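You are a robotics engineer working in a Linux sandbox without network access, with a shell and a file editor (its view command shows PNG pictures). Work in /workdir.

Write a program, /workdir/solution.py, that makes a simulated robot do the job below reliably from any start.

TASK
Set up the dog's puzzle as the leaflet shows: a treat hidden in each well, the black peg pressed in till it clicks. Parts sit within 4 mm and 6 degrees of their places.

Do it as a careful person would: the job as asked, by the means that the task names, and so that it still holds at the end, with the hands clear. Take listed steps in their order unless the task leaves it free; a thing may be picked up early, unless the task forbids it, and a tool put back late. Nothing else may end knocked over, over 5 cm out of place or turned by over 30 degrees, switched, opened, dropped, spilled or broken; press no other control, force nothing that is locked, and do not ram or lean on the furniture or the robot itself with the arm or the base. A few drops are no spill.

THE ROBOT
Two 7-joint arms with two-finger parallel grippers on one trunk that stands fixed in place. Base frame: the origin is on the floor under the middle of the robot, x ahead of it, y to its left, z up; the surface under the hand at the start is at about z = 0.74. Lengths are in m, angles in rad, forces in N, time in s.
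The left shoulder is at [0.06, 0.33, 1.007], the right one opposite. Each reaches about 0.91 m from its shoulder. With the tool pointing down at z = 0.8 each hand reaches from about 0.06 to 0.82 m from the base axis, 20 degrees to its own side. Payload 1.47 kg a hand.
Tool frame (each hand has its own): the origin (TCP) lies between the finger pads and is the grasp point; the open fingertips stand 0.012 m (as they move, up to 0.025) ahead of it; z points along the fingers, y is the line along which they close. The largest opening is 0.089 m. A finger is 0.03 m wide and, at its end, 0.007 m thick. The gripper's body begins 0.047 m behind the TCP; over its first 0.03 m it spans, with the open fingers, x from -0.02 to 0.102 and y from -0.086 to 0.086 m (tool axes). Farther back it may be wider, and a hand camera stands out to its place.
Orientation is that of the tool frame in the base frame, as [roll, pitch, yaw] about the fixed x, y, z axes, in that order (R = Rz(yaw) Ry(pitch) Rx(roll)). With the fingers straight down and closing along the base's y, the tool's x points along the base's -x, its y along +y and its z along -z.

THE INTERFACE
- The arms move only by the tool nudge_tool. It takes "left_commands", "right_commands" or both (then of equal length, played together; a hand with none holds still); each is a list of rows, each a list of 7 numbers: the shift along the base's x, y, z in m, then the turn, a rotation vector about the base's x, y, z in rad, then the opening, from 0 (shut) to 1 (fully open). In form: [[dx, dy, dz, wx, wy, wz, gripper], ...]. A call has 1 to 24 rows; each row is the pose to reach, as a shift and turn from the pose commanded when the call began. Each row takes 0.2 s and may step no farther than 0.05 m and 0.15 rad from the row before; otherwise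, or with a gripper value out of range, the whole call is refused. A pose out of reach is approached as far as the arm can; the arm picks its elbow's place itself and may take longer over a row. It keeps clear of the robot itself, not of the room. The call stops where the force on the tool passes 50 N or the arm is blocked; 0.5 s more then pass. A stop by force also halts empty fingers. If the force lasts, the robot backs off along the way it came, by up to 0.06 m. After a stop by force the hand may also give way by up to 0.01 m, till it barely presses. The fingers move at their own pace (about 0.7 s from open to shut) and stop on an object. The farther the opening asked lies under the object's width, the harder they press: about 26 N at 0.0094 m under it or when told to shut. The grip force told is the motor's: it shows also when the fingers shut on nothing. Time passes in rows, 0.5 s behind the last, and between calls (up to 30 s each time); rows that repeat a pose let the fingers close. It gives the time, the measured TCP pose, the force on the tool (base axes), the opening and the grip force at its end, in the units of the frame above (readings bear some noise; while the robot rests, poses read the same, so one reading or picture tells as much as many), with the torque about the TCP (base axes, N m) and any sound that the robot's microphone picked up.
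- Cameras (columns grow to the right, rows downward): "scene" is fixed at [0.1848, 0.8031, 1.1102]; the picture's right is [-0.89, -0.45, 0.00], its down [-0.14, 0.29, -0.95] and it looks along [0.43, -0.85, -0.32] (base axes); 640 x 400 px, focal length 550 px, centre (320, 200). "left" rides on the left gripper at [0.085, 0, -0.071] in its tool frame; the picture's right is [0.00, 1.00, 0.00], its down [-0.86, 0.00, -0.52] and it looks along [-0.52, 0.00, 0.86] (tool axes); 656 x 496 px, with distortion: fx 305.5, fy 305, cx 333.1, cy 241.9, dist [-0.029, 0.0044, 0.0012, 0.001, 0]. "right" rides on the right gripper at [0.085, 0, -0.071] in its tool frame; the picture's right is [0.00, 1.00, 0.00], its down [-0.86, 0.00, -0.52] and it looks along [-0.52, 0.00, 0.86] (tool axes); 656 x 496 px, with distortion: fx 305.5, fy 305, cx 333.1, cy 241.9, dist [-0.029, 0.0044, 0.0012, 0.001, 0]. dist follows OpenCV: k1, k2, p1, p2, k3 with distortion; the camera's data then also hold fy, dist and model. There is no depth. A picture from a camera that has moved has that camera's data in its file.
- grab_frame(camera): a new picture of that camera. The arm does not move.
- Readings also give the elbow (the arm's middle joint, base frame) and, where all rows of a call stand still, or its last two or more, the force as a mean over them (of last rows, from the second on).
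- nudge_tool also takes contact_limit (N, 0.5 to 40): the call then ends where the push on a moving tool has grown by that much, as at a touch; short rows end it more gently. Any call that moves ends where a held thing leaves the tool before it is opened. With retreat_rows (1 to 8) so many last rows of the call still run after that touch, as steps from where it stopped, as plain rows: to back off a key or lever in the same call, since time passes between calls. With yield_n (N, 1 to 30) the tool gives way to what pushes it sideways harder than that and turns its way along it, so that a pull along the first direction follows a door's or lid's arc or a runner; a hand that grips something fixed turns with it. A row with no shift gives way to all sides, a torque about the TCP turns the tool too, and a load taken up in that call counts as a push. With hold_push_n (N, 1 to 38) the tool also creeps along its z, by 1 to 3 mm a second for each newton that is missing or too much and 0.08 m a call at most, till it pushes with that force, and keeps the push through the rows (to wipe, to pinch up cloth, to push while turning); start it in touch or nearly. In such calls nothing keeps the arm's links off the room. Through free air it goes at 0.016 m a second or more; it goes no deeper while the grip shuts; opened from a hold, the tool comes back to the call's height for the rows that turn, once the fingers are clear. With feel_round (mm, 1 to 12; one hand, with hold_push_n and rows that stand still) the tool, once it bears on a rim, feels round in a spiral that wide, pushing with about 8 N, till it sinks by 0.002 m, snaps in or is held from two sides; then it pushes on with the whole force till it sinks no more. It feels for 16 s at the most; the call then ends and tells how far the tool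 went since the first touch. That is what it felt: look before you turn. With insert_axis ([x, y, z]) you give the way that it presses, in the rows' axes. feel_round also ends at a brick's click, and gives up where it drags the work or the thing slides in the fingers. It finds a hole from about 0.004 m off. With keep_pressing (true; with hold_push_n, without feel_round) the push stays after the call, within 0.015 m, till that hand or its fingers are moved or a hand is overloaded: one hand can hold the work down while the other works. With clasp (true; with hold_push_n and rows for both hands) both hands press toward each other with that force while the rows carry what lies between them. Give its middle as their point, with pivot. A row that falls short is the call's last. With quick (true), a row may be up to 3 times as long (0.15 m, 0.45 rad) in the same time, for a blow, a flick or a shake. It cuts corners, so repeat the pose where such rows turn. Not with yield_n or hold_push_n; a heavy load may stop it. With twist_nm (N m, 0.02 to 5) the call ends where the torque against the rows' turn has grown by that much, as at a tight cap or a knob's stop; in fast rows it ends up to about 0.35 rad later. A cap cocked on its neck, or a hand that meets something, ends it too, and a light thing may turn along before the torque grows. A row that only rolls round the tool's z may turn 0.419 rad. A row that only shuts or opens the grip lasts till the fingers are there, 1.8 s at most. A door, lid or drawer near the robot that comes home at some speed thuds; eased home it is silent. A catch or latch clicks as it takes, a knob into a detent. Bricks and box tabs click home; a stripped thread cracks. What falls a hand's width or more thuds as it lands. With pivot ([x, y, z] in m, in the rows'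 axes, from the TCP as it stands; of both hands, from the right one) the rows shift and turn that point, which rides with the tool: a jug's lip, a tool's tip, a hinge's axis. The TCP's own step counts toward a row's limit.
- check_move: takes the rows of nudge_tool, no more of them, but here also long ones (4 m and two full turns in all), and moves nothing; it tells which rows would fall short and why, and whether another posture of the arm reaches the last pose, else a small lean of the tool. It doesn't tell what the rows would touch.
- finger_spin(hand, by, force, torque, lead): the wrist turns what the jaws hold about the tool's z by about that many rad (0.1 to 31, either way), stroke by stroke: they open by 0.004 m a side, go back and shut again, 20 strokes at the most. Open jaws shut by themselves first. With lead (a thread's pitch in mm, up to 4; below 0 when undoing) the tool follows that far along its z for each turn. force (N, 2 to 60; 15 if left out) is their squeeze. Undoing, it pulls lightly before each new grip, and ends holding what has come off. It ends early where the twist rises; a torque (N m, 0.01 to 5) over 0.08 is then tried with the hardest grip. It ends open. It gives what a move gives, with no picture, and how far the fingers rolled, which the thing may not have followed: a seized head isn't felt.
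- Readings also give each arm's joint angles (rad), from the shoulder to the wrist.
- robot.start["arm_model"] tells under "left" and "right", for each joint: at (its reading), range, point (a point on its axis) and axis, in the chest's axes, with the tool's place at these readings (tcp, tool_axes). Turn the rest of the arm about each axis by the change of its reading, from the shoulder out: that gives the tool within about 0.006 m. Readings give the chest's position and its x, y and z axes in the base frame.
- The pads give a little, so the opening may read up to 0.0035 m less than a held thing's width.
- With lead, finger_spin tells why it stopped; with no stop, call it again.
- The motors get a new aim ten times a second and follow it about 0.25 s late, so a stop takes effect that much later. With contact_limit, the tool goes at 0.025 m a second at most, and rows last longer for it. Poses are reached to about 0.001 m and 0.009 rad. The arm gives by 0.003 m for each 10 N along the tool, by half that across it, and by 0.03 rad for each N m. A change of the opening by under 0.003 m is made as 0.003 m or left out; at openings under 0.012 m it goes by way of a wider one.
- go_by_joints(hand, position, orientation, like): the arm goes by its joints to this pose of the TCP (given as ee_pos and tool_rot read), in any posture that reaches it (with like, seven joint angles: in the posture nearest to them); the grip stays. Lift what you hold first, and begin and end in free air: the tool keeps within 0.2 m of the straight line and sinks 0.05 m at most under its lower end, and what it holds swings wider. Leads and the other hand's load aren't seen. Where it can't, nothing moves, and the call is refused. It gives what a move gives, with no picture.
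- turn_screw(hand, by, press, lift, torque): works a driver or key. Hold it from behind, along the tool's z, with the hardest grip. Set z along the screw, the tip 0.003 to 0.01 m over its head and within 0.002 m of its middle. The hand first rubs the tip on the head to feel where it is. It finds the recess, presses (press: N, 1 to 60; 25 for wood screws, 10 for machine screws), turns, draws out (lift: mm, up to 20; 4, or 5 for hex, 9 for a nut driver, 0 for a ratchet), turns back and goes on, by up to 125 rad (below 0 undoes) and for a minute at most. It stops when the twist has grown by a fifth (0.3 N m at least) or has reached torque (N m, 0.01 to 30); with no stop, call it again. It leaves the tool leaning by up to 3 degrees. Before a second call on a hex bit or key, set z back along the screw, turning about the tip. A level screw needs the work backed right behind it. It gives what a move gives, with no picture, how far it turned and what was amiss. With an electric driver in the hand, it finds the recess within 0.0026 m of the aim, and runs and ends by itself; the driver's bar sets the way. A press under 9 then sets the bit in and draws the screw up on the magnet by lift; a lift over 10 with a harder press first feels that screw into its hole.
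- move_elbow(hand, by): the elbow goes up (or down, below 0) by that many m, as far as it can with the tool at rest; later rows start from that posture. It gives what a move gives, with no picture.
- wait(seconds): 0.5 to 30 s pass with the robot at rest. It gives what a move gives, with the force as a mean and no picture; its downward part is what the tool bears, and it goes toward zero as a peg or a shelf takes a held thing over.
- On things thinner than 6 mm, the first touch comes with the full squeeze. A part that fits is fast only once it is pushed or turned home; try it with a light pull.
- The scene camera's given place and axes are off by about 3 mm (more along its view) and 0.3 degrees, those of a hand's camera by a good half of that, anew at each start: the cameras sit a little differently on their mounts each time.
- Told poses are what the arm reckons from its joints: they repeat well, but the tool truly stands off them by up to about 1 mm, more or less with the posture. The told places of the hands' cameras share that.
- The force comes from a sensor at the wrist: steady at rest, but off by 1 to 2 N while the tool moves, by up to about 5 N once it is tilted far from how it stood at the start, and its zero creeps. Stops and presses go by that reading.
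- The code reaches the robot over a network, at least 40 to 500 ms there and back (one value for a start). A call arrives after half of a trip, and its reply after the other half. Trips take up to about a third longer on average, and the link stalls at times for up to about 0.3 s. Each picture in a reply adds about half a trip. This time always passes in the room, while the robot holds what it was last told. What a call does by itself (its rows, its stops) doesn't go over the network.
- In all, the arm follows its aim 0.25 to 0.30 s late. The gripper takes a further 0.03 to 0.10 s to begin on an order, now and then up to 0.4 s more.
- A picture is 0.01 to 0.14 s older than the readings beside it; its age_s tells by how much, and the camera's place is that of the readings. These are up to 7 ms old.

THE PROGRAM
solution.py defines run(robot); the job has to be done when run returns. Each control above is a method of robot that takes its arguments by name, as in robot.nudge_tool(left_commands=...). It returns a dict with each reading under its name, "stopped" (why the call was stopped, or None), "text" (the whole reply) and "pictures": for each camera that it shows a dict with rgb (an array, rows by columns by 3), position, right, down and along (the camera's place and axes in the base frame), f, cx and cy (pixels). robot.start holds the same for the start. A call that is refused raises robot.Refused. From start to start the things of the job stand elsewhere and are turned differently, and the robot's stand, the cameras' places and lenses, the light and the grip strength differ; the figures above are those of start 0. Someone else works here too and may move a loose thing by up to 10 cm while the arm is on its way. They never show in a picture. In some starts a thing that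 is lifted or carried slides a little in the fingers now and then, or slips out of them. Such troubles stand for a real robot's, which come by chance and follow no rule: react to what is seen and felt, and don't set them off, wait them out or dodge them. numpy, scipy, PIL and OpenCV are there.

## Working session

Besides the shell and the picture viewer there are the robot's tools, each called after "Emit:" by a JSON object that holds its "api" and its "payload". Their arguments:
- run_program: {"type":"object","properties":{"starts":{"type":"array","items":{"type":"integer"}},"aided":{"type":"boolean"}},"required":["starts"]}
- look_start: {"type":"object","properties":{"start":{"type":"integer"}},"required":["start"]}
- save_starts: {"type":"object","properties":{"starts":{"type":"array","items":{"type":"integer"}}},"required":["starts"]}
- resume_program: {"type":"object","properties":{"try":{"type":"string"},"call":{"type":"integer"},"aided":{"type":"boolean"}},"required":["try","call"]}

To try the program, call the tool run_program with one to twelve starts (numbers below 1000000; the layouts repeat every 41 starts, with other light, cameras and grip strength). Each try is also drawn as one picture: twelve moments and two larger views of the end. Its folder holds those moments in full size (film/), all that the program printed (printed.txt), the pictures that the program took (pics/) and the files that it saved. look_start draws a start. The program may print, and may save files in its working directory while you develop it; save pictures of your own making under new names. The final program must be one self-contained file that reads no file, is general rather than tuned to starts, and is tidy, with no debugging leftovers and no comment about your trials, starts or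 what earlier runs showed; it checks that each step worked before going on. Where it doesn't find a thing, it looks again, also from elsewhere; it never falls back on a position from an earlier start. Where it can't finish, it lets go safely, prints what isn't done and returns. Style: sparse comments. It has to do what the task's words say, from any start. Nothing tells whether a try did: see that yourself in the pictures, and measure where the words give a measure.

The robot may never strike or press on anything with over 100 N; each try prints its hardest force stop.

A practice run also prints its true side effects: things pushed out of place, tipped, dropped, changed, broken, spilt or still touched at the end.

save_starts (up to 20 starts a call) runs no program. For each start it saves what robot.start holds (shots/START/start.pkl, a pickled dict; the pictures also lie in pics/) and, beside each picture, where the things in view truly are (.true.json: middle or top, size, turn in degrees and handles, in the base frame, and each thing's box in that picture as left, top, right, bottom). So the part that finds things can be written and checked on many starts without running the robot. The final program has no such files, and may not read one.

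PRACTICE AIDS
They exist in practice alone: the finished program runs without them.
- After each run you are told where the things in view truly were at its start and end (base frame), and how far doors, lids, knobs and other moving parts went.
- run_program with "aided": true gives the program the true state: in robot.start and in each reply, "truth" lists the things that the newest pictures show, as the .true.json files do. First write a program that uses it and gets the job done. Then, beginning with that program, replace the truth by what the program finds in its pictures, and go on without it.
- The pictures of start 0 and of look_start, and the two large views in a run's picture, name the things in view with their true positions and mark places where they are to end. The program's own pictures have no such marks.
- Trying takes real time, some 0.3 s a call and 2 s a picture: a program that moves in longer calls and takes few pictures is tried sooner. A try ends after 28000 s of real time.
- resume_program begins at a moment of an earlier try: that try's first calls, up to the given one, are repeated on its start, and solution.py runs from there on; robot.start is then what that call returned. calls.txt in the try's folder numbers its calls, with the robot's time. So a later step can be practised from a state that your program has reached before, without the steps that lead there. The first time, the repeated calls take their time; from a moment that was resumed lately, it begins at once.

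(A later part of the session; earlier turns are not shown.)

```bash
cd /workdir; cat src/g_motion.py src/z_dev.py tools/runs.py tools/ed.py tools/build.sh tools/show.py
```

```text
# ---------------------------------------------------------------- getting about

class Mover(Scene):
    def __init__(self, robot):
        super().__init__()
        self.robot = robot
        self.left, self.right = self.arms = Arm(robot, "left"), Arm(robot, "right")
        self.left.other, self.right.other = self.right, self.left
        self.random, self.setbacks = np.random.default_rng(0), 0

    def by_nearness(self, point):
        return sorted(self.arms, key=lambda arm: norm(point - arm.shoulder))

    def route(self, arm, ends, height, heights, opening, q=None, start=None, then=None):
        """Rehearses crossings to the ends and the paths that follow them; returns costs, paths and joints."""
        direct = cruise(arm.pose if start is None else start, ends, height)
        q = np.broadcast_to(arm.q if q is None else q, (len(direct), 7))
        paths = np.concatenate([direct, ease_tilt(direct, 0.85)])
        whole = paths if then is None else np.concatenate([paths, np.concatenate([then, then])], 1)
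        cost, q = arm.rehearse(np.concatenate([q, q]), whole, heights, opening)
        best = cost.reshape(2, -1).argmin(0) * len(direct) + np.arange(len(direct))
        # After a setback, other ways than the cheapest get their turn.
        variety = 0.4 * min(max(self.setbacks - 1, 0), 3) * self.random.random(len(best))
        return cost[best] + variety, paths[best], q[best]

    def go(self, arm, ends, extra=0.0):
        """Takes the empty hand to the cheapest of the ends."""
        cost, paths, _ = self.route(arm, arm.unwound(ends), TABLE_Z + 0.12, self.heights(), arm.width)
        if not np.isfinite(cost).any():
            raise Trouble("the %s hand found no way" % arm.side)
        arm.move(paths[(cost + extra).argmin()], 0.04)
        arm.straighten()

    def park(self, arm):
        aside = np.array([0.36, 0.46 * np.sign(arm.shoulder[1]), 1.0])
        if norm(arm.pose[:3] - aside) > 0.01:
            self.go(arm, [(*aside, yaw, 0, 0) for yaw in np.linspace(-1.5, 1.5, 7)])
            arm.parked_q = arm.q

    def view_of(self, arm, point, distance, turn=None, slant=0.0):
        """A picture of the point, about so far slanted from above and so turned from the arm's outward direction."""
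        self.park(arm.other)
        outward = heading(np.array(point) - arm.shoulder)
        turns = np.linspace(-2, 2, 9) if turn is None else turn + np.array([0, -0.3, 0.3])
        ends = np.array([(0, 0, 0, outward + by, tilt, 0) for by in turns for tilt in (-0.25, 0, 0.2, 0.4, 0.6, 0.8)])
        angle = CAMERA_PITCH - 0.13
        ends[:, :3] = point - tool_axes(ends) @ (CAMERA + distance * np.array([-np.sin(angle), 0, np.cos(angle)]))
        arm.width = arm.widest
        self.go(arm, ends, 3 * abs(ends[:, 4] + slant - angle) + 0.2 * abs(ends[:, 3] - outward - (turn or 0)))
        return arm.look()

    def approaches(self, arm, thing, heights, shift=None):
        """Grasps, with the cost, path and joints of getting over each and of lifting or shifting from there."""
        poses = arm.unwound(grasps(thing, heights))
        if not len(poses):
            return poses, np.zeros(0), None, None
        overs = raised(poses, 0.05)
        ends = poses if shift is None else poses + np.r_[shift, 0, 0, 0]
        then = np.concatenate([line(overs, poses, 4), line(poses, ends, 1 if shift is None else 8),
                               line(ends, raised(ends, 0.05), 1)], 1)
        cost, paths, joints = self.route(arm, overs, TABLE_Z + 0.11, heights, GRIPS[thing.kind][2] * MM, then=then)
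        return poses, cost + 1.5 * abs(poses[:, 4]), paths, joints

    def deliveries(self, arm, thing, places, starts, joints, helds, heights):
        """Ways from the starts to the places, as (cost, start's index, place, path), cheapest first."""
        ways = [(i, place, end) for i, held in enumerate(helds) for place in places
                for end in arm.unwound(place.tools(thing, held)) if abs(end[4]) < 1.0]
        if not ways:
            return []
        index, owners, ends = zip(*ways)
        index, ends = np.array(index), np.array(ends)
        height = np.array([TABLE_Z + CARRY - lowest(thing, helds[i], line(starts[i], end, 4)[0]).min()
                           for i, _, end in ways])
        cost, paths, _ = self.route(arm, ends, height, heights, (GRIPS[thing.kind][1] + 6) * MM,
                                    joints[index], starts[index])
        cost += 1.5 * abs(ends[:, 4]) + [place.cost for place in owners]
        if thing.kind == "peg":
            cost += 3 * (ends[:, 4] > 0.6)      # from above, the head hides the shaft
        return [(cost[k], index[k], owners[k], paths[k]) for k in np.argsort(cost) if np.isfinite(cost[k])]

    def plan(self, thing, places, arms=None):
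        """The best way to bring the thing to one of the places: cost, arm, path to the thing and grasp."""
        heights, best = self.heights(thing), (np.inf, None, None, None)
        for arm in arms or self.by_nearness(thing.centre):
            if best[0] < 3:
                break
            poses, cost, paths, joints = self.approaches(arm, thing, heights)
            order = np.argsort(cost)[:np.isfinite(cost).sum()]
            for first in range(0, len(order), 12):
                some = order[first:first + 12]
                if cost[some[0]] + 0.8 > best[0]:
                    break
                helds = [inverse(tool_frame(pose)) @ thing.T for pose in poses[some]]
                for more, k, _, _ in self.deliveries(arm, thing, places, paths[some, -1], joints[some], helds, heights):
                    if more + cost[some[k]] < best[0]:
                        best = (more + cost[some[k]], arm, paths[some[k]], poses[some[k]])
        return best

    def free_spots(self, thing, arm):
        """Clear places on the table, handiest for the arm first."""
        heights, ring = self.heights(thing), lathe((0, 0), (25, 0), (50, 0), (70, 0), sides=16)
        spots = np.array([(x, y, TABLE_Z) for x in np.arange(0.3, 0.8, 0.03) for y in np.arange(-0.54, 0.5, 0.03)])
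        clear = heights.gap(spots[:, None] + ring, True) > -0.001
        for point in self.dish:
            clear &= norm(spots[:, :2] - point[:2]) > 0.11
        spots = spots[clear]
        handy = norm(spots[:, :2] - arm.shoulder[:2] * (1, 0.8) - (0.47, 0))
        chosen = []
        for spot_at in spots[np.argsort(handy)]:
            if all(norm(spot_at - other) > 0.1 for other in chosen):
                chosen.append(spot_at)
        return chosen[:3]

    def stages(self, thing, place):
        """Places on the table from which the thing can be brought to its place, at the cost of that."""
        was, stages = thing.T, []
        around = np.arange(12) * PI / 6
        for arm in self.by_nearness(thing.centre):
            for spot_at in self.free_spots(thing, arm):
                for turn in [leaning(yaw, PEG_LEAN) for yaw in around] if thing.kind == "peg" else [np.eye(4)]:
                    thing.T = frame(spot_at) @ resting(thing, turn)
                    stages.append(Place(thing.T, cost=self.plan(thing, [place], [arm])[0]))
                    if thing.kind in ("lid", "slider") and lean(was) > 1:
                        # Let go at a slant, it falls back on its foot.
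                        stages += [Place(thing.T @ leaning(yaw, 0.75), cost=stages[-1].cost) for yaw in around]
                thing.T = was
                if thing.kind == "peg" and min(stage.cost for stage in stages) < 5:
                    return [stage for stage in stages if np.isfinite(stage.cost)]
        return [stage for stage in stages if np.isfinite(stage.cost)]


# ======== dev tail
import time as _time, sys as _sys, pickle as _pickle
np.set_printoptions(precision=2, suppress=True, linewidth=220)
_looks = []
_DROP = None
class _Spy:
    def __init__(s, r):
        s.r, s.start, s.Refused, s.n, s.truth, s.t, s.k = r, r.start, r.Refused, 0, r.start.get('truth'), 0, 0
        s.drops, s.rng = 0, np.random.default_rng(int(r.start['pictures']['scene']['rgb'].sum()))
    def __getattr__(s, name):
        def call(**k):
            f = _sys._getframe(1); chain = []
            while f and len(chain) < 2:
                n = f.f_code.co_name
                if not n.startswith(('<', '_')) and n not in ('nudge', 'follow', 'move', 'look', 'carry', 'go', 'lookouts', 'push'): chain.append(n)
                f = f.f_back
            s.n += 1; chain = '<'.join(chain)
            key = [a for a in k if a.endswith('commands')]
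            arm = key and _job and getattr(_job, key[0].split('_')[0])
            if _DROP and arm and arm.load and chain.startswith('hover<set_down') and len(k[key[0]]) > 5 and _spy.drops < _DROP[1] and s.rng.random() < _DROP[0].get(arm.load.kind, 0):
                rows = k[key[0]]; cut = int(len(rows) * s.rng.uniform(*_DROP[2])); rows = [list(r) for r in rows[:cut + 2]]; s.drops += 1
                for r in rows[cut:]: r[6] = (arm.opening + 0.02) / arm.widest
                s.r.nudge_tool(**{key[0]: rows}); s.r.nudge_tool(**{key[0]: [[0, 0, 0, 0, 0, 0, rows[-1][6]]] * 2}); s.n += 2
                o = s.r.nudge_tool(**{key[0]: [[0] * 7] * 2}); o['stopped'] = 'DEV DROP ' + arm.load.name
            else: o = getattr(s.r, name)(**k)
            if o.get('truth'): s.truth = o['truth']
            side = k.get('hand') or k.get('camera') or ('left' if 'left_commands' in k else 'right')
            opts = {a: b for a, b in k.items() if not a.endswith('commands') and a not in ('position', 'orientation', 'like')}
            if name == 'grab_frame': s.k += 1; s.chain = chain; print('#%d LOOK %d %s %s' % (s.n, s.k, side, chain))
            else:
                extra = {a: b for a, b in o.items() if not a.startswith(('left', 'right', 'chest', 'stopped in')) and a not in ('text', 'pictures', 'time', 'truth') and b}
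                if 'stopped' in extra: extra['stopped'] = extra['stopped'].split('; the commanded')[0]
                print('#%d t%.0f %s %s' % (s.n, o['time'], side[0], chain), opts or '', np.array(o[side + '_ee_pos']) * 1000, 'F', o[side + '_force'], 'op %.1f' % (o[side + '_opening'] * 1000), extra or '')
            return o
        return call
_NAMES = {'board': 'puzzle board', 'treat': 'dog treat', 'peg': 'locking peg'}
def _cmp(thing, T=None):
    T = thing.T if T is None else T
    if T is None: return 'None'
    c = apply(T, thing.middle)
    out = '%s %s yaw %.1f lean %.1f' % (thing.name, c * 1000, np.degrees(heading(T[:3, 0])), np.degrees(lean(T)))
    ts = [t for t in (_spy.truth or []) if t['name'] == _NAMES.get(thing.name, thing.name)]
    if ts:
        t = min(ts, key=lambda t: norm(c - t['centre']))
        out += ' | err %s yaw %s tilt %s' % ((c - t['centre']) * 1000, t['yaw'], t['tilt'])
    return out
def _after(name, show):
    f = getattr(Job, name)
    def _g(self, *a, **k):
        global _job; _job = self
        try: r = f(self, *a, **k)
        except Trouble: print('   ', name, 'FAILED', _last, _best); raise
        text = show(self, r, *a)
        if text: print('   ', name, text)
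        return r
    setattr(Job, name, _g)
_fit, _best_fit, _look, _last, _best, _job = fit, best_fit, Arm.look, '', '', None
def fit(thing, *a, **k):
    global _last
    r = _fit(thing, *a, **k); _last = '(%.2f %d)' % r[1:]; return r
def best_fit(*a, **k):
    global _best
    r = _best_fit(*a, **k); _best = '[%.2f]' % r[0]; return r
def _l(arm, reply=None):
    v = _look(arm, reply)
    if reply is None:
        _looks.append(dict(side=arm.side, tool=arm.tool, opening=arm.opening, mount=arm.mount, grey=arm.grey, truth=_spy.truth, chain=_spy.chain, n=_spy.n,
                           things=[(t.name, t.T) for t in _job.things()] if _job else [], load=arm.load and arm.load.name, held=arm.held))
    return v
Arm.look = _l
_after('sight', lambda J, r, thing, *a: '%s %s %s' % (r, _best, _cmp(thing)))
_after('holds_treat', lambda J, r, v, c: '%s %s %s' % (r, c, _sq))
_after('note_strays', lambda J, r, v: '%s %s' % (_sq, [_cmp(t) for t in J.treats if t in J.riding]))
_after('count_treats', lambda J, r: '%s %d' % (sorted(J.filled), len(J.treats)))
_squares, _support, _sq, _sup = squares, support, '', ''
def squares(*a):
    global _sq
    r = _squares(*a); _sq = '<%.2f>' % r[0].max(); return r
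def support(*a):
    global _sup
    r = _support(*a); _sup = '{%.2f}' % r; return r
_after('sight_load', lambda J, r, arm, view: '%s grip %s axis %s %s' % (_last, grip_point(arm.load, arm.held) * 1000, arm.held[:3, 2], _cmp(arm.load)))
_after('track_board', lambda J, r, *a: '%s %s %s' % (_last, _sup, _cmp(J.board)))
_after('examine', lambda J, r, thing, T: '%s %s %s' % (r, _best, _cmp(thing)))
_after('calibrate', lambda J, r, arm: str(arm.mount * 1000))
_after('park', lambda J, r, arm: '')
_after('survey', lambda J, r: '\n      '.join(['%.2f ' % t.score + _cmp(t) for t in J.things()]))
_after('plan', lambda J, r, thing, places, arms=None: '' if arms else '%s %s cost %.2f %s' % (r[1] and r[1].side, thing.name, r[0], r[3]))
_after('stages', lambda J, r, *a: str(np.sort([s.cost for s in r])[:12]))
_run = run
def run(robot):
    global _spy
    _spy = _Spy(robot); t0 = _time.time()
    try: _run(_spy)
    finally:
        _pickle.dump(_looks, open('looks.pkl', 'wb'))
        print('.\n' * 30 + 'real %.0f cpu %.0f' % (_time.time() - t0, _time.process_time()))
from vis import *
import pickle
class Run:
    def __init__(s,name):
        s.dir='/workdir/runs/'+name; s.L=pickle.load(open(s.dir+'/looks.pkl','rb'))
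        s.files=[f[:-4] for f in sorted(glob.glob(s.dir+'/pics/*.png'),key=lambda f:int(os.path.basename(f).split('_')[0])) if '/000_' not in f]
    def __getitem__(s,k): return s.L[k-1]
    def view(s,k,mount=None):
        l=s[k]; return View(cam.load(s.files[k-1]),l['tool'],l['opening'],l['mount'] if mount is None else mount,l['grey'])
    def thing(s,k,name):
        kind={'board':'board','peg':'peg','treat':'treat','peg block':'block'}.get(name,name.split()[-1])
        t=Thing(name,kind,{'board':'timber','peg':'black','treat':'brown','block':'brown'}.get(kind,name.split()[0])); t.T=dict(s[k]['things'])[name]; return t
    def truth(s,k,name):
        name={'board':'puzzle board','treat':'dog treat','peg':'locking peg'}.get(name,name)
        return [t for t in s[k]['truth'] if t['name']==name]
def label(im,t):
    cv2.putText(im,str(t),(4,16),0,.55,(0,0,0),3); cv2.putText(im,str(t),(4,16),0,.55,(255,255,255),1); return im
def sub(path, old, new, count=1):
    path='/workdir/src/'+path
    s=open(path).read(); assert old in s, (path, old[:60]); open(path,'w').write(s.replace(old,new,count))
#!/bin/bash
cd /workdir
if [ "$1" = final ]; then cat src/[a-y]_*.py > solution.py; else cat src/[a-z]_*.py > solution.py; fi
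python -m py_compile solution.py && wc -l solution.py; rm -rf __pycache__
from runs import *
cols=int(sys.argv[1]); zoom=float(sys.argv[2]); size=int(sys.argv[3]); ims=[]
for a in sys.argv[4:]:
    if '_' in a: R=Run(a); continue
    v=R.view(int(a)); ims.append(label(draw(v,[],((333,275 if zoom>1 else 248),248/zoom),size,False),R.dir[-10:]+' '+a))
sheet(ims,cols)
```

```bash
cd /workdir; cat src/h_job.py
```

```text
# ---------------------------------------------------------------- looking round

LOOKOUTS = [(0.45, 0.22), (0.78, 0.22), (0.78, -0.3), (0.45, -0.35), (0.55, -0.05), (0.4, 0.42), (0.6, -0.52)]


class Seeker(Mover):
    def __init__(self, robot):
        super().__init__(robot)
        self.filled = set()
        self.views = [arm.look(robot.start) for arm in self.arms]
        self.leaflet.T = spot_leaflet(self.views)
        self.board.T = max(map(spot_board, self.views), key=lambda pair: pair[0])[1]

    def lookouts(self, first=()):
        for point, distance in [*first, *(((x, y, TABLE_Z), 0.36) for x, y in LOOKOUTS)]:
            try:
                yield self.view_of(self.by_nearness(np.array(point))[0], point, distance)
            except Trouble:
                continue

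    def handiest(self, point):
        """The arm that is at work near the point, or else the nearer one."""
        busy = [arm for arm in self.arms if norm(point - arm.pose[:3]) < 0.2 and self.setbacks < 2]
        return (busy + self.by_nearness(point))[0]

    def survey(self):
        views = list(self.views)
        for arm in self.arms:
            self.park(arm)
        self.find_board()
        for arm in (self.right, self.left):
            self.calibrate(arm)
        for view, arm in zip(views, self.arms):
            view.remount(arm.mount)
            self.note(view)
        for view in self.lookouts():
            views.append(view)
            self.note(view)
            sure = all(thing.score > SURE[thing.kind] + 0.1 for thing in self.parts + [self.block])
            if sure and len(self.treats) >= len(WELLS):
                break
        T = spot_leaflet(views)
        if T is not None:
            self.leaflet.T = fit(self.leaflet, T, views, (0.02, 0.02, 0, 0, 0, 0.05))[0]
        self.dish = [treat.centre for treat in self.treats]

    def find_board(self):
        if not any(map(self.seek_board, self.lookouts([] if self.board.T is None else [(self.board.centre, 0.33)]))):
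            raise Trouble("the board was not found")

    def calibrate(self, arm):
        views = [self.view_of(arm, self.board.centre, 0.24, turn, slant)
                 for turn, slant in ((-1.5, 0), (0, 0.6), (0, 0), (1.5, 0))]
        mount, match = calibrate(self.board, views)
        if match < 0.55:
            raise Trouble("the board could not be measured")
        arm.mount = mount
        self.check_board(views[2])

    def locate(self, thing):
        """Finds a thing that has been moved or has fallen, however it lies."""
        first = [] if thing.T is None else [(np.r_[thing.centre[:2], TABLE_Z + 0.02], d) for d in (0.24, 0.36)]
        self.riding.pop(thing, None)
        thing.T = None
        for view in self.lookouts(first):
            others = self.solids(self.board) + self.lookalikes(thing)
            for _, T in spot(thing, view, others, Heights([self.board]))[:3]:
                if self.examine(thing, T):
                    return
        raise Trouble("the %s was not found" % thing.name)

    def examine(self, thing, T):
        """Measures a thing in any pose from two sides; tells whether it is there."""
        middle = apply(T, thing.middle)
        arm = self.handiest(middle)
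        views = [self.view_of(arm, middle, 0.2, turn, 0.4) for turn in (-1.3, 1.3)]
        others = [piece for view in views for piece in self.in_front(thing, view, T)]
        starts = [frame(middle - apply(S, thing.middle)) @ S for S in resting_poses(thing, True)]
        score, level = best_fit(thing, starts, views, LEVEL, (16, 12, 8, 5, 3, 3), others)
        better, askew = best_fit(thing, [T, level] + starts, views, LOOSE, (16, 12, 8, 5, 3, 3), others)
        score, T = (better, askew) if better > score + 0.08 else (score, level)
        if score > SURE[thing.kind]:
            self.record(thing, T)
            thing.score = 1.0
        return score > SURE[thing.kind]

    def check_well(self, colour):
        point = self.point(WELLS[colour], FLOOR)
        view = self.view_of(self.handiest(point), point, 0.17)
        self.check_board(view)
        if self.holds_treat(view, colour):
            self.filled.add(colour)
        return colour in self.filled

    def unaccounted(self):
        return len(self.treats) + len(self.filled) < len(WELLS)

    def empty_wells(self, p, within):
        away = {c: norm(self.point(at, FLOOR)[:2] - p[:2]) for c, at in WELLS.items() if c not in self.filled}
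        return [colour for colour in sorted(away, key=away.get) if away[colour] < within]

    def count_treats(self):
        """Looks for the treats that are not accounted for: in the wells, on the board and on the table."""
        lost = [treat for treat in self.treats if treat.missing]
        for treat in lost:
            self.treats.remove(treat)
            self.riding.pop(treat, None)
        for treat in lost:
            for colour in self.empty_wells(treat.centre, 0.15):
                if self.unaccounted():
                    self.check_well(colour)
        if not self.unaccounted():
            return
        spots = [np.r_[treat.centre[:2], TABLE_Z + 0.03] for treat in lost]
        spots += [self.point((x, 20), FLOOR) for x in (-75, 75)]
        for view in self.lookouts([(point, 0.24) for point in spots]):
            self.note(view)
            if self.unaccounted() and view.T[2, 3] < TABLE_Z + 0.3:
                self.note_strays(view)
            if not self.unaccounted():
                return
        for colour in self.empty_wells(self.board.centre, 0.2):
            self.check_well(colour)
        for treat in lost:
            if self.unaccounted():      # let go right over a well and seen nowhere else
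                self.filled.update(self.empty_wells(treat.centre, 0.012))


# ---------------------------------------------------------------- taking and setting down

# How far over its place, in mm, a thing is just clear of the board.
CLEAR = {"treat": 9, "slider": 13, "lid": 11, "peg": 19}


class Handler(Seeker):
    def take(self, arm, thing, path, grasp):
        """Closes the fingers on the thing."""
        _, width, opening, _ = np.array(GRIPS[thing.kind]) * MM
        self.park(arm.other)
        arm.width = opening
        arm.move(path, 0.04)
        view = arm.look()
        if not self.sight(thing, view):
            raise Trouble("the %s is not where it was" % thing.name)
        self.note(view, thing)
        poses = grasps(thing, self.heights(thing), grasp[3])
        poses[:, 3] = grasp[3] + wrap(poses[:, 3] - grasp[3])
        change = norm((poses - grasp) / (0.02, 0.02, 0.02, 0.5, 0.12, 1))
        if not len(poses) or change.min() > 1:
            raise Trouble("the %s has shifted" % thing.name)
        grasp = poses[change.argmin()]
        arm.move([raised(grasp, 0.045), raised(grasp, 0.022)], 0.015)
        arm.follow([grasp], 0.004, contact_limit=4)
        thing.missing = True
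        if norm(arm.pose[:3] - grasp[:3]) > 0.003:
            raise Trouble("the fingers did not get down to the %s" % thing.name)
        arm.grip(0)
        if abs(arm.opening - width + 0.0015) > 0.004:
            raise Trouble("the fingers did not close on the %s" % thing.name)
        held = inverse(arm.tool) @ thing.T
        if thing.kind == "treat":
            held = held @ frame(w=UP * wrap(np.arctan2(-held[1, 0], held[1, 1]), PI / 2))
        arm.load, arm.held, thing.missing = thing, frame((0, -grip_point(thing, held)[1], 0)) @ held, False
        self.riding.pop(thing, None)

    def carry(self, arm, path, step=0.03, **options):
        """Moves with a load; tells whether the tool got to the end."""
        arrived = arm.follow(path, step, **options)
        thing = arm.load
        thing.T = arm.tool @ arm.held
        if not arrived:
            arm.grip(0)
        if arm.opening < (GRIPS[thing.kind][1] - 7) * MM:
            arm.load, thing.missing = None, True
            raise Trouble("the %s slipped out of the fingers" % thing.name)
        return arrived

    def release(self, arm):
        thing, arm.load = arm.load, None
        self.record(thing, arm.tool @ arm.held)
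        arm.grip((GRIPS[thing.kind][1] + 7) * MM)
        arm.rise(0.06)

    def hover(self, arm, places):
        """Carries the load over the handiest of the places and measures both; returns the place and the tool's goal."""
        thing = arm.load
        for _ in range(2):
            ways = self.deliveries(arm, thing, places, arm.pose[None], arm.q[None], [arm.held], self.heights(thing))
            if not ways:
                raise Trouble("there is no way to bring the %s" % thing.name)
            _, _, place, path = ways[0]
            if not self.carry(arm, [*path[:20], raised(path[-1], (CLEAR[thing.kind] + 22) * MM)]):
                raise Trouble("the %s hand was held up" % arm.side)
            view = arm.look()
            self.sight_load(arm, view)
            if not place.board or self.track_board(view):
                return place, place.tools(thing, arm.held, path[-1][3])
            self.carry(arm, [raised(arm.pose, 0.16)])
            if not self.seek_board(arm.look()):
                break
        raise Trouble("the board is not where it was")

    def set_down(self, arm, places):
        thing = arm.load
        place, goal = self.hover(arm, places)
        clear = CLEAR[thing.kind] * MM if place.board else 0.008
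        for attempt in range(3):
            self.carry(arm, [raised(goal, arm.pose[2] - goal[2]), raised(goal, clear)], 0.01)
            self.carry(arm, [raised(goal, 0 if place.board else -0.001)], 0.002, contact_limit=4)
            if arm.pose[2] - goal[2] > 0.003 and place.board and (thing.kind == "peg" or attempt):
                arm.push(8, 3, feel_round=4)
                self.carry(arm, [arm.pose])
            if arm.pose[2] - goal[2] < (0.007 if thing.kind == "peg" or not place.board else 0.003):
                return self.release(arm)
            self.carry(arm, [raised(arm.pose, goal[2] + clear + 0.02 - arm.pose[2])], 0.005)
            view = arm.look()
            self.sight_load(arm, view)
            if place.board:
                self.check_board(view)
            goal = place.tools(thing, arm.held, goal[3])
        raise Trouble("the %s would not go down" % thing.name)

    def bring(self, thing, place):
        """Brings a thing to a place, by way of the table where one grasp won't do; returns the arm."""
        for _ in range(3):
            if thing.T is None or thing.missing:
                self.locate(thing)
            places = [place]
            cost, arm, path, grasp = self.plan(thing, places)
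            if cost > 6:
                stages = self.stages(thing, place)
                staged = self.plan(thing, stages) if stages and min(s.cost for s in stages) < cost - 1 else (np.inf,)
                if np.isfinite(staged[0]):
                    places, (cost, arm, path, grasp) = stages, staged
            if arm is None:
                break
            self.take(arm, thing, path, grasp)
            if not self.carry(arm, [raised(arm.pose, 0.03)], 0.005, contact_limit=8):
                self.release(arm)
                break
            if thing.kind == "peg":
                self.sight_load(arm, arm.look())
            self.set_down(arm, places)
            if places[0] is place:
                return arm
            thing.missing = lean(thing.T) > 0.1 and thing.kind != "peg"
        thing.missing = True
        raise Trouble("there is no way to bring the %s" % thing.name)

    def back_off(self):
        """Sets down what is held and lifts the hands clear."""
        for arm in self.arms:
            thing = arm.load
            if thing:
                turns = [leaning(k * PI / 4, PEG_LEAN) for k in range(8)] if thing.kind == "peg" else [np.eye(4)]
                try:
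                    self.set_down(arm, [Place(frame(at) @ T) for at in self.free_spots(thing, arm) for T in turns])
                except Trouble:
                    if arm.load:
                        arm.follow([raised(arm.pose, TABLE_Z - arm.pose[2])], 0.003, contact_limit=4)
                        self.release(arm)
                thing.missing = True
            if arm.pose[2] < TABLE_Z + 0.11:
                if arm.width < arm.opening - 0.003:
                    arm.grip(arm.opening + 0.008)
                arm.rise(TABLE_Z + 0.12 - arm.pose[2])


# ---------------------------------------------------------------- the leaflet's steps

# The sliders end a little deeper than their wells' middles, which leaves the peg room.
SLIDER_HOMES = {c: on_board((x, CHANNEL_Y), FLOOR) for c, x in zip(CHANNEL_WELLS, (-110.3, -59.6, -8.8))}
LID_HOMES = {c: on_board(at, FLOOR - 7) for c, at in ROUND_WELLS.items()}


class Job(Handler):
    def __init__(self, robot):
        super().__init__(robot)
        self.locked = False

    def fill(self, wells):
        """Drops a treat into one of the wells, the farthest first so that none is carried over a full one."""
        self.count_treats()
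        empty = [colour for colour in wells if colour not in self.filled]
        if not empty:
            return
        if not self.treats:
            raise Trouble("there is no treat left")
        treat = min(self.treats, key=lambda treat: (treat not in self.riding, norm(treat.centre - self.board.centre)))
        if treat not in self.riding and all(norm(treat.centre - p) > 0.006 for p in self.dish):
            treat.missing = not self.examine(treat, treat.T)
            if treat.missing:
                raise Trouble("a treat is not where it was")
        colour = max(empty, key=lambda colour: norm(self.point(WELLS[colour], FLOOR) - treat.centre))
        self.bring(treat, Place(on_board(WELLS[colour], FLOOR - 5), self.board, PI / 2))
        treat.missing = True
        if not self.check_well(colour):
            raise Trouble("no treat shows in the %s well" % colour)
        self.treats.remove(treat)
        self.riding.pop(treat)

    def in_channel(self, slider):
        x, y, z = self.riding[slider][:3, 3] / MM
        square = lean(slider.T) < 0.1 and abs(wrap(heading(self.riding[slider][:3, 0]), PI)) < 0.2
        return abs(y - CHANNEL_Y) < 6 and z < FLOOR + 6 and (square or x < 65)

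    def slide(self, slider):
        home = SLIDER_HOMES[slider.colour]
        for _ in range(5):
            if slider.T is None or slider.missing:
                self.locate(slider)
            if slider not in self.riding or not self.in_channel(slider):
                self.bring(slider, Place(on_board(BAY, FLOOR), self.board, PI))
            elif abs(self.offset(slider, home)[0]) > 0.002:
                self.shift(slider, home)
            else:
                return
        raise Trouble("the %s is not in its place" % slider.name)

    def shift(self, slider, home):
        """Moves a slider along the channel by its knob."""
        heights, way = self.heights(slider), -self.offset(slider, home)[0] * self.board.T[:3, 0]
        for arm in sorted(self.arms, key=lambda arm: arm is not self.handiest(slider.centre)):
            poses, cost, paths, _ = self.approaches(arm, slider, heights, way)
            if np.isfinite(cost).any():
                break
        else:
            raise Trouble("there is no way to shift the %s" % slider.name)
        self.take(arm, slider, paths[cost.argmin()], poses[cost.argmin()])
        slider.T = arm.tool @ arm.held
        way = np.r_[self.board.T[:2, :2] @ -self.offset(slider, home)[:2], 0.0005, 0, 0, 0]
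        for part in line(arm.pose, arm.pose + way, 3)[0]:
            if not self.carry(arm, [part], 0.005, contact_limit=6):
                break
        self.release(arm)
        view = self.view_of(arm, slider.centre, 0.16)
        self.check_board(view)
        if not self.sight(slider, view):
            raise Trouble("the %s does not show in the channel" % slider.name)

    def in_hole(self):
        middle = apply(inverse(self.board.T), self.peg.centre) / MM
        return norm(middle[:2] - PEG_HOLE) < 6 and middle[2] < FLOOR + PEG_LENGTH / 2 - 4 and lean(self.peg.T) < 0.3

    def lock(self):
        if self.peg.T is None or self.peg.missing:
            self.locate(self.peg)
        if not self.in_hole():
            self.bring(self.peg, Place(on_board(PEG_HOLE, PEG_LOOSE + 1), self.board))
            self.record(self.peg, self.board.T @ on_board(PEG_HOLE, PEG_LOOSE))
        arm = self.handiest(self.peg.centre)
        view = self.view_of(arm, self.peg.centre, 0.16)
        self.check_board(view)
        if not (self.sight(self.peg, view) and self.in_hole()):
            self.peg.missing = True
            raise Trouble("the peg is not in its hole")
        self.press(arm)

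    def press(self, arm):
        """Presses the peg home with the shut fingers."""
        ends = np.array([(0, 0, 0, yaw, tilt, 0) for yaw in np.arange(12) * PI / 6 for tilt in TILTS[:5]])
        tip = np.c_[-0.013 * (ends[:, 4] > 0), 0 * ends[:, 4], 0 * ends[:, 4] + fingertip(0)]
        top = self.point(PEG_HOLE, PEG_LOOSE + PEG_LENGTH)
        ends[:, :3] = top + 0.018 * UP - (tool_axes(ends) @ tip[..., None])[..., 0]
        arm.width = 0
        self.go(arm, ends, 6 * ends[:, 4])
        arm.follow([raised(arm.pose, -0.031)], 0.003, contact_limit=3)

        def standing():
            """How far the peg, felt by the fingers, stands above its home."""
            return apply(arm.tool, finger_points(0)[0])[:, 2].min() - top[2] + (PEG_LOOSE - PEG_HOME) * MM

        if standing() > (FLOOR - PEG_HOME - 3) * MM:
            self.peg.missing = True
            raise Trouble("the peg stands beside its hole")
        heard = False
        for force in (14, 26, 34, 38):
            if standing() > 0.003:
                heard |= arm.push(force, 8, yield_n=2)
        if standing() > 0.003:
            arm.follow([raised(arm.pose, -0.014)], 0.001, yield_n=2)
        left = standing()
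        arm.rise(0.06)
        if not (abs(left) < 0.0025 or (heard and abs(left) < 0.004)):
            self.peg.missing = left < 0
            raise Trouble("the peg did not click in")
        self.record(self.peg, self.board.T @ on_board(PEG_HOLE, PEG_HOME))
        self.locked = True

    def seated(self, lid):
        return not lid.missing and norm(self.offset(lid, LID_HOMES[lid.colour])) < 0.0035 and lean(lid.T) < 0.1

    def cover(self, lid):
        view = self.bring(lid, Place(LID_HOMES[lid.colour], self.board)).look()
        self.check_board(view)
        if not (self.sight(lid, view) and self.seated(lid)):
            lid.missing = True
            raise Trouble("the %s does not sit in its ring" % lid.name)

    def inspect(self):
        """Looks the board over once more and marks the parts that are not in their places."""
        for x in (-70, 70):
            point = self.point((x, 0), FLOOR)
            view = self.view_of(self.handiest(point), point, 0.2)
            self.check_board(view)
            for part in [*self.sliders.values(), *self.lids.values()]:
                if part in self.riding and (self.riding[part][0, 3] < -0.03) == (x < 0):
                    self.sight(part, view)

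    def insist(self, step, *args):
        for self.setbacks in range(8):
            try:
                if self.board.missing:
                    self.find_board()
                return step(*args)
            except (Trouble, self.robot.Refused) as trouble:
                print("Trying again:", trouble)
                self.back_off()
        raise Trouble("too many setbacks")

    def undone(self):
        """The steps still to do, in the leaflet's order."""
        steps = []
        if not self.filled >= set(CHANNEL_WELLS):
            steps.append(("treats in the channel", self.fill, CHANNEL_WELLS))
        for slider in self.sliders.values():
            home = SLIDER_HOMES[slider.colour]
            if slider.missing or slider not in self.riding or norm(self.offset(slider, home)[:2]) > 0.003:
                steps.append((slider.name, self.slide, slider))
        if not self.locked:
            steps.append(("peg", self.lock))
        if not self.filled >= set(ROUND_WELLS):
            steps.append(("treats in the ringed wells", self.fill, ROUND_WELLS))
        for lid in self.lids.values():
            if lid not in self.riding or not self.seated(lid):
                steps.append((lid.name, self.cover, lid))
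        return steps

    def work(self):
        self.insist(self.survey)
        for _ in range(24):
            if not self.undone():
                self.insist(self.inspect)
            if not self.undone():
                return
            self.insist(*self.undone()[0][1:])


def run(robot):
    job = Job(robot)
    try:
        job.work()
    except (Trouble, robot.Refused) as trouble:
        print("Stopped:", trouble)
    for arm in job.arms:
        try:
            job.back_off()
            job.park(arm)
        except (Trouble, robot.Refused) as trouble:
            print("The %s hand stays where it is:" % arm.side, trouble)
    left = [step[0] for step in job.undone()]
    print("Not done: " + ", ".join(left) if left else "The puzzle is set up.")
```

```bash
cd /workdir; for i in 0 1 2 3; do echo == $i; grep -n "Trying again\|Stopped\|FAILED" runs/011_start$i/printed.txt | head -30; done; sed -n 1,5p runs/011_start0/calls.txt; grep -n "take<\|release<\|grip<" runs/011_start0/printed.txt | head -60
```

```text
== 0
127:Trying again: the green slider is not where it was
140:Trying again: there is no way to bring the green slider
153:Trying again: there is no way to bring the green slider
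423:Trying again: the yellow lid does not sit in its ring
== 1
87:Trying again: the board is not where it was
147:Trying again: the left hand was held up
276:Trying again: the peg is not in its hole
304:Trying again: the peg was not found
323:Trying again: the peg was not found
343:Trying again: the peg was not found
362:Trying again: the peg was not found
384:Trying again: the peg was not found
405:Trying again: the peg was not found
426:Trying again: the peg was not found
427:Stopped: too many setbacks
== 2
72:Trying again: the left hand found no way
106:Trying again: the board is not where it was
132:Trying again: the treat slipped out of the fingers
175:Trying again: the orange slider is not where it was
380:Trying again: the yellow lid does not sit in its ring
392:Trying again: there is no way to bring the yellow lid
404:Trying again: there is no way to bring the yellow lid
== 3
256:Trying again: the peg is not in its hole
291:Trying again: the peg was not found
387:Trying again: the blue lid is not where it was
400:Trying again: there is no way to bring the blue lid
411:Trying again: there is no way to bring the blue lid
422:Trying again: there is no way to bring the blue lid
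435:Trying again: there is no way to bring the blue lid
446:Trying again: there is no way to bring the blue lid
503:Trying again: the yellow lid does not sit in its ring
516:Trying again: there is no way to bring the yellow lid
560:Trying again: the yellow lid does not sit in its ring
1 5.3 s nudge_tool
2 9.1 s nudge_tool
3 11.1 s go_by_joints
4 14.4 s nudge_tool
5 15.9 s go_by_joints
50:#27 t64 l take<bring  [617.1 181.  826.8] F [0.0, -0.1, 0.2] op 29.6 
51:#28 LOOK 11 left take<bring
53:#29 t66 l take<bring  [616.1 180.5 798.5] F [-0.1, 0.1, 0.3] op 29.6 
54:#30 t68 l take<bring {'contact_limit': 4} [616.1 180.7 775.8] F [-0.2, 0.2, 0.2] op 29.6 
55:#31 t69 l grip<take  [616.1 180.7 776.1] F [-0.3, 0.1, 0.6] op 15.2 
63:#37 t81 l grip<release  [ 512.5 -184.   799.5] F [0.0, 0.2, 0.1] op 24.4 
71:#41 t90 l take<bring  [661.5 190.1 826. ] F [-0.2, -0.1, -0.2] op 29.6 
72:#42 LOOK 14 left take<bring
74:#43 t92 l take<bring  [660.5 189.9 798.4] F [-0.3, -0.1, -0.1] op 29.6 
75:#44 t94 l take<bring {'contact_limit': 4} [661.3 190.1 776.7] F [0.0, -0.5, 0.9] op 29.6 
76:#45 t96 l grip<take  [660.5 190.  776.3] F [-0.1, -0.1, 0.1] op 13.7 
84:#51 t107 l grip<set_down  [ 509.5 -134.3  803.3] F [-0.4, 0.4, 0.1] op 13.3 
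91:#56 t114 l grip<set_down  [ 509.6 -134.2  803.3] F [-0.3, 0.0, 0.1] op 13.3 
94:#59 t122 l grip<release  [ 506.7 -133.4  797.4] F [0.4, 0.3, 0.8] op 23.7 
103:#64 t132 l take<bring  [606.1 224.6 826.3] F [0.2, 0.0, -0.2] op 30.4 
104:#65 LOOK 18 left take<bring
106:#66 t134 l take<bring  [606.  223.6 797.7] F [0.1, 0.0, 0.1] op 30.4 
107:#67 t136 l take<bring {'contact_limit': 4} [606.5 224.1 775.8] F [0.0, -0.3, -0.2] op 30.4 
108:#68 t138 l grip<take  [606.6 224.1 776. ] F [0.0, -0.2, 0.0] op 13.7 
116:#74 t150 l grip<release  [505.9 -83.8 799.9] F [3.6, -2.1, -1.2] op 22.0 
124:#79 t161 r take<bring  [ 420.5 -402.6  830.1] F [0.3, 0.4, -0.5] op 42.4 
125:#80 LOOK 21 right take<bring
164:#105 t237 r take<bring  [ 369.9 -420.8  831.4] F [-0.2, 0.7, -0.1] op 41.6 
165:#106 LOOK 31 right take<bring
167:#107 t239 r take<bring  [ 369.4 -420.3  801.7] F [-0.1, 0.6, -0.6] op 41.6 
168:#108 t242 r take<bring {'contact_limit': 4} [ 369.3 -420.5  779.6] F [-0.1, 0.6, -0.5] op 41.6 
169:#109 t243 r grip<take  [ 369.2 -420.5  779.6] F [0.1, 0.5, -0.5] op 20.8 
178:#116 t259 r grip<release  [490.8  31.4 812.6] F [0.3, 0.6, -0.2] op 27.9 
181:#119 t269 l take<shift  [490.8  32.  865. ] F [-0.1, 0.2, -0.4] op 41.6 
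182:#120 LOOK 33 left take<shift
184:#121 t271 l take<shift  [490.9  33.  836.2] F [0.1, 0.4, 0.0] op 41.6 
185:#122 t273 l take<shift {'contact_limit': 4} [491.1  33.  814. ] F [0.0, 0.1, -0.3] op 41.6 
186:#123 t275 l grip<take  [491.1  32.7 814.3] F [-0.2, 0.1, 0.2] op 20.8 
190:#127 t288 l grip<release  [ 504.7 -182.7  814.7] F [0.2, 0.1, -0.3] op 27.9 
198:#132 t301 r take<bring  [ 605.4 -294.1  830.4] F [-0.4, 0.6, -0.3] op 42.0 
199:#133 LOOK 35 right take<bring
201:#134 t303 r take<bring  [ 604.1 -294.4  802.5] F [-0.1, 0.5, 0.0] op 42.0 
202:#135 t305 r take<bring {'contact_limit': 4} [ 603.9 -294.2  779.9] F [0.1, 0.5, 0.0] op 42.0 
203:#136 t307 r grip<take  [ 604.2 -294.2  780.2] F [-0.1, 0.4, -0.3] op 20.8 
211:#142 t319 r grip<set_down  [491.2  31.1 812.4] F [-0.3, 0.6, 0.0] op 20.8 
212:#143 t320 r grip<release  [491.3  31.  812.4] F [0.0, 0.6, -0.2] op 27.9 
214:#145 t324 r take<shift  [492.   31.8 865.4] F [-0.2, 0.8, -0.2] op 42.0 
215:#146 LOOK 37 right take<shift
217:#147 t326 r take<shift  [490.3  30.6 836.1] F [-0.1, 0.6, -0.4] op 42.0 
218:#148 t328 r take<shift {'contact_limit': 4} [490.5  31.2 814. ] F [-0.1, 0.5, -0.1] op 42.0 
219:#149 t330 r grip<take  [490.4  31.2 814.1] F [0.0, 0.7, 0.2] op 20.8 
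223:#153 t341 r grip<release  [ 502.2 -131.9  814.7] F [0.0, 0.7, 0.0] op 27.9 
230:#157 t348 r take<bring  [ 751.8 -178.1  833.1] F [0.0, 0.5, 0.3] op 42.4 
231:#158 LOOK 39 right take<bring
233:#159 t350 r take<bring  [ 747.5 -177.8  805.2] F [-0.2, 0.7, 0.1] op 42.4 
234:#160 t353 r take<bring {'contact_limit': 4} [ 747.7 -177.6  783.1] F [-0.1, 0.7, 0.0] op 42.4 
235:#161 t354 r grip<take  [ 747.9 -178.1  783.3] F [0.0, 0.6, 0.3] op 20.8 
243:#167 t366 r grip<release  [489.4  33.1 815.1] F [-0.5, 0.6, -0.1] op 27.9 
245:#169 t372 r take<shift  [491.2  33.  865.4] F [-0.2, 0.7, -0.3] op 42.0 
246:#170 LOOK 41 right take<shift
248:#171 t373 r take<shift  [491.   32.  835.6] F [0.1, 0.6, 0.0] op 42.0 
249:#172 t376 r take<shift {'contact_limit': 4} [491.8  32.2 814.5] F [0.1, 0.6, -0.1] op 42.0 
250:#173 t377 r grip<take  [491.2  32.4 814.8] F [-1.8, 1.7, 0.8] op 20.8 
254:#177 t386 r grip<release  [497.8 -80.8 815. ] F [0.0, 0.9, 0.0] op 27.9 
263:#181 t398 r take<bring  [ 578.3 -482.5  817.1] F [0.0, 0.7, 0.0] op 43.6 
```

```bash
cd /workdir; tail -20 runs/011_start0/printed.txt | cut -c1-400; ls runs/011_start0 runs/011_start0/film
```

```text
.
.
.
.
.
.
.
.
.
.
.
.
.
.
.
.
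.
.
.
real 1356 cpu 65
runs/011_start0:
calls.txt
film
film.png
looks.pkl
pics
printed.txt
solution.py

runs/011_start0/film:
00_0s.png
01_21s.png
02_64s.png
03_90s.png
04_120s.png
05_172s.png
06_229s.png
07_320s.png
08_403s.png
09_502s.png
10_691s.png
11_737s.png
```

```bash
cd /workdir; sed -n 44,122p runs/011_start0/printed.txt | cut -c1-260
```

```text
      0.91 treat [597.84 269.4  751.92] yaw -1.0 lean 0.0 | err [ 0.84  1.4  -0.08] yaw -93.0 tilt 0
      0.90 treat [661.59 190.57 751.92] yaw 33.0 lean 0.0 | err [ 1.59  1.57 -0.08] yaw -58.0 tilt 0
      0.89 treat [642.9  278.63 751.93] yaw 18.4 lean 0.0 | err [ 0.9   0.63 -0.07] yaw -72.0 tilt 0
      0.90 treat [652.34 234.58 751.92] yaw 24.2 lean 0.0 | err [ 1.34  0.58 -0.08] yaw -65.0 tilt 0
    count_treats [] 6
    plan left treat cost 1.42 [0.62 0.18 0.78 1.75 0.   0.  ]
#27 t64 l take<bring  [617.1 181.  826.8] F [0.0, -0.1, 0.2] op 29.6 
#28 LOOK 11 left take<bring
    sight True [0.95] treat [615.86 180.32 751.7 ] yaw 11.0 lean 0.0 | err [ 0.86  0.32 -0.3 ] yaw -79.0 tilt 0
#29 t66 l take<bring  [616.1 180.5 798.5] F [-0.1, 0.1, 0.3] op 29.6 
#30 t68 l take<bring {'contact_limit': 4} [616.1 180.7 775.8] F [-0.2, 0.2, 0.2] op 29.6 
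#31 t69 l grip<take  [616.1 180.7 776.1] F [-0.3, 0.1, 0.6] op 15.2 
#32 t72 l bring<fill {'contact_limit': 8} [616.1 180.4 806.4] F [-0.2, 0.1, 0.1] op 15.2 
#33 t76 l hover<set_down  [ 513.3 -184.4  830.3] F [-0.3, 0.0, -0.1] op 15.2 
#34 LOOK 12 left hover<set_down
    sight_load (0.50 15) grip [ 0.09  0.   19.86] axis [-0. -0. -1.] treat [ 513.41 -184.44  805.94] yaw -85.8 lean 0.3 | err [ 0.41 -0.44 -1.06] yaw -176.0 tilt 1
    track_board (0.88 571) {0.91} board [549.28 -70.71 763.24] yaw 94.3 lean 0.0 | err [0.28 0.29 0.24] yaw 94.0 tilt 0
#35 t78 l set_down<bring  [ 512.6 -183.5  808.1] F [0.0, -0.1, 0.0] op 15.2 
#36 t80 l set_down<bring {'contact_limit': 4} [ 512.6 -183.8  800. ] F [-0.1, 0.1, 0.0] op 15.2 
#37 t81 l grip<release  [ 512.5 -184.   799.5] F [0.0, 0.2, 0.1] op 24.4 
#38 t84 l rise<release  [ 512.7 -184.   860.1] F [-0.1, -0.1, -0.1] op 24.4 
#39 t86 l view_of<check_well  [ 466.2 -167.3  843.6] F [0.1, 0.1, 0.2] op 88.8 
#40 LOOK 13 left view_of<check_well
    track_board (0.96 787) {0.98} board [549.03 -70.78 763.03] yaw 94.3 lean 0.0 | err [0.03 0.22 0.03] yaw 94.0 tilt 0
    holds_treat True green <1.23>
    count_treats ['green'] 5
    plan left treat cost 1.29 [ 0.66  0.19  0.78 -1.01  0.    0.  ]
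#41 t90 l take<bring  [661.5 190.1 826. ] F [-0.2, -0.1, -0.2] op 29.6 
#42 LOOK 14 left take<bring
    sight True [0.88] treat [660.84 190.   751.59] yaw 31.8 lean 0.0 | err [ 0.84  1.   -0.41] yaw -58.0 tilt 0
#43 t92 l take<bring  [660.5 189.9 798.4] F [-0.3, -0.1, -0.1] op 29.6 
#44 t94 l take<bring {'contact_limit': 4} [661.3 190.1 776.7] F [0.0, -0.5, 0.9] op 29.6 
#45 t96 l grip<take  [660.5 190.  776.3] F [-0.1, -0.1, 0.1] op 13.7 
#46 t98 l bring<fill {'contact_limit': 8} [660.5 190.1 806.4] F [0.0, 0.1, -0.2] op 13.7 
#47 t102 l hover<set_down  [ 508.5 -133.   830.4] F [-0.1, 0.0, -0.1] op 13.7 
#48 LOOK 15 left hover<set_down
    sight_load (1.00 26) grip [-0.96 -0.   19.65] axis [ 0. -0. -1.] treat [ 508.38 -132.04  806.25] yaw 4.5 lean 0.2 | err [ 0.38  0.96 -0.75] yaw -85.0 tilt 0
    track_board (0.93 777) {0.92} board [549.22 -70.8  763.08] yaw 94.3 lean 0.0 | err [0.22 0.2  0.08] yaw 94.0 tilt 0
#49 t104 l set_down<bring  [ 509.1 -133.8  808.6] F [-0.1, 0.1, -0.1] op 13.7 
#50 t106 l set_down<bring {'contact_limit': 4} [ 509.5 -134.2  803.3] F [-0.2, 0.3, 0.4] op 13.3 {'stopped': 'stopped in row 6 (left hand): the force on the tool changed by as much as was asked'}
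#51 t107 l grip<set_down  [ 509.5 -134.3  803.3] F [-0.4, 0.4, 0.1] op 13.3 
#52 t109 l set_down<bring  [ 509.3 -134.   827.8] F [-0.3, -0.2, -0.4] op 13.3 
#53 LOOK 16 left set_down<bring
    sight_load (1.00 26) grip [-0.91 -0.   19.88] axis [ 0. -0. -1.] treat [ 509.21 -133.09  803.42] yaw 4.0 lean 0.1 | err [ 0.21  0.91 -0.58] yaw -86.0 tilt 0
    track_board (0.94 775) {0.93} board [549.4  -70.79 763.28] yaw 94.3 lean 0.0 | err [0.4  0.21 0.28] yaw 94.0 tilt 0
#54 t111 l set_down<bring  [ 509.5 -133.9  808.6] F [-0.1, -0.1, -0.2] op 13.3 
#55 t113 l set_down<bring {'contact_limit': 4} [ 509.6 -134.2  803.3] F [-0.3, 0.2, 0.7] op 13.3 {'stopped': 'stopped in row 6 (left hand): the force on the tool changed by as much as was asked'}
#56 t114 l grip<set_down  [ 509.6 -134.2  803.3] F [-0.3, 0.0, 0.1] op 13.3 
#57 t120 l set_down<bring {'hold_push_n': 8, 'insert_axis': [0, 0, -1], 'feel_round': 4} [ 506.8 -133.3  797. ] F [0.3, 0.2, 1.2] op 12.7 {'stopped': 'stopped in row 3 (left hand): it sank and bears again, or is held from two sides', 'the left tool went since 
#58 t121 l set_down<bring  [ 506.8 -133.4  797. ] F [0.0, 0.2, 0.3] op 12.7 
#59 t122 l grip<release  [ 506.7 -133.4  797.4] F [0.4, 0.3, 0.8] op 23.7 
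#60 t125 l rise<release  [ 507.  -133.7  857.1] F [0.0, 0.0, -0.3] op 24.1 
#61 t127 l view_of<check_well  [519.6 -85.5 844.1] F [-0.1, -0.1, -0.3] op 88.8 
#62 t128 l straighten<view_of {'hand': 'left'} [519.8 -85.1 844.1] F [0.0, -0.1, -0.8] op 88.8 
#63 LOOK 17 left view_of<check_well
    track_board (0.94 792) {0.98} board [549.07 -70.58 762.94] yaw 94.2 lean 0.0 | err [ 1.07  0.42 -0.06] yaw 94.0 tilt 0
    holds_treat True orange <0.98>
    count_treats ['green', 'orange'] 4
    plan left treat cost 1.05 [ 0.61  0.22  0.78 -1.5   0.    0.  ]
#64 t132 l take<bring  [606.1 224.6 826.3] F [0.2, 0.0, -0.2] op 30.4 
#65 LOOK 18 left take<bring
    sight True [0.91] treat [606.44 224.5  751.53] yaw 3.9 lean 0.0 | err [ 0.44  0.5  -0.47] yaw -86.0 tilt 0
#66 t134 l take<bring  [606.  223.6 797.7] F [0.1, 0.0, 0.1] op 30.4 
#67 t136 l take<bring {'contact_limit': 4} [606.5 224.1 775.8] F [0.0, -0.3, -0.2] op 30.4 
#68 t138 l grip<take  [606.6 224.1 776. ] F [0.0, -0.2, 0.0] op 13.7 
#69 t140 l bring<fill {'contact_limit': 8} [606.9 224.2 806.5] F [0.3, 0.1, -0.3] op 13.7 
#70 t144 l hover<set_down  [504.5 -82.5 830.1] F [0.2, -0.1, -0.3] op 13.7 
#71 LOOK 19 left hover<set_down
    sight_load (1.00 25) grip [-1.22 -0.   19.9 ] axis [-0. -0. -1.] treat [504.42 -81.25 805.7 ] yaw 4.0 lean 0.0 | err [ 0.42  0.75 -0.3 ] yaw -86.0 tilt 0
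    track_board (0.95 664) {0.96} board [548.99 -71.08 763.08] yaw 94.2 lean 0.0 | err [ 0.99 -0.08  0.08] yaw 94.0 tilt 0
#72 t146 l set_down<bring  [504.9 -83.5 808.7] F [-0.1, 0.1, -0.1] op 13.7 
#73 t148 l set_down<bring {'contact_limit': 4} [505.2 -83.8 799.5] F [0.1, 0.0, 0.1] op 13.7 
#74 t150 l grip<release  [505.9 -83.8 799.9] F [3.6, -2.1, -1.2] op 22.0 
#75 t152 l rise<release  [505.6 -83.6 859.7] F [0.1, -0.1, 0.0] op 24.4 
#76 t154 l view_of<check_well  [512.9 -34.6 843.4] F [-0.1, 0.0, -0.1] op 88.4 
#77 LOOK 20 left view_of<check_well
    track_board (0.91 771) {0.96} board [542.45 -69.24 763.14] yaw 94.0 lean 0.0 | err [0.45 0.76 0.14] yaw 94.0 tilt 0
    holds_treat True purple <0.81>
    plan right green slider cost 0.89 [ 0.42 -0.4   0.78  2.09  0.    0.  ]
```

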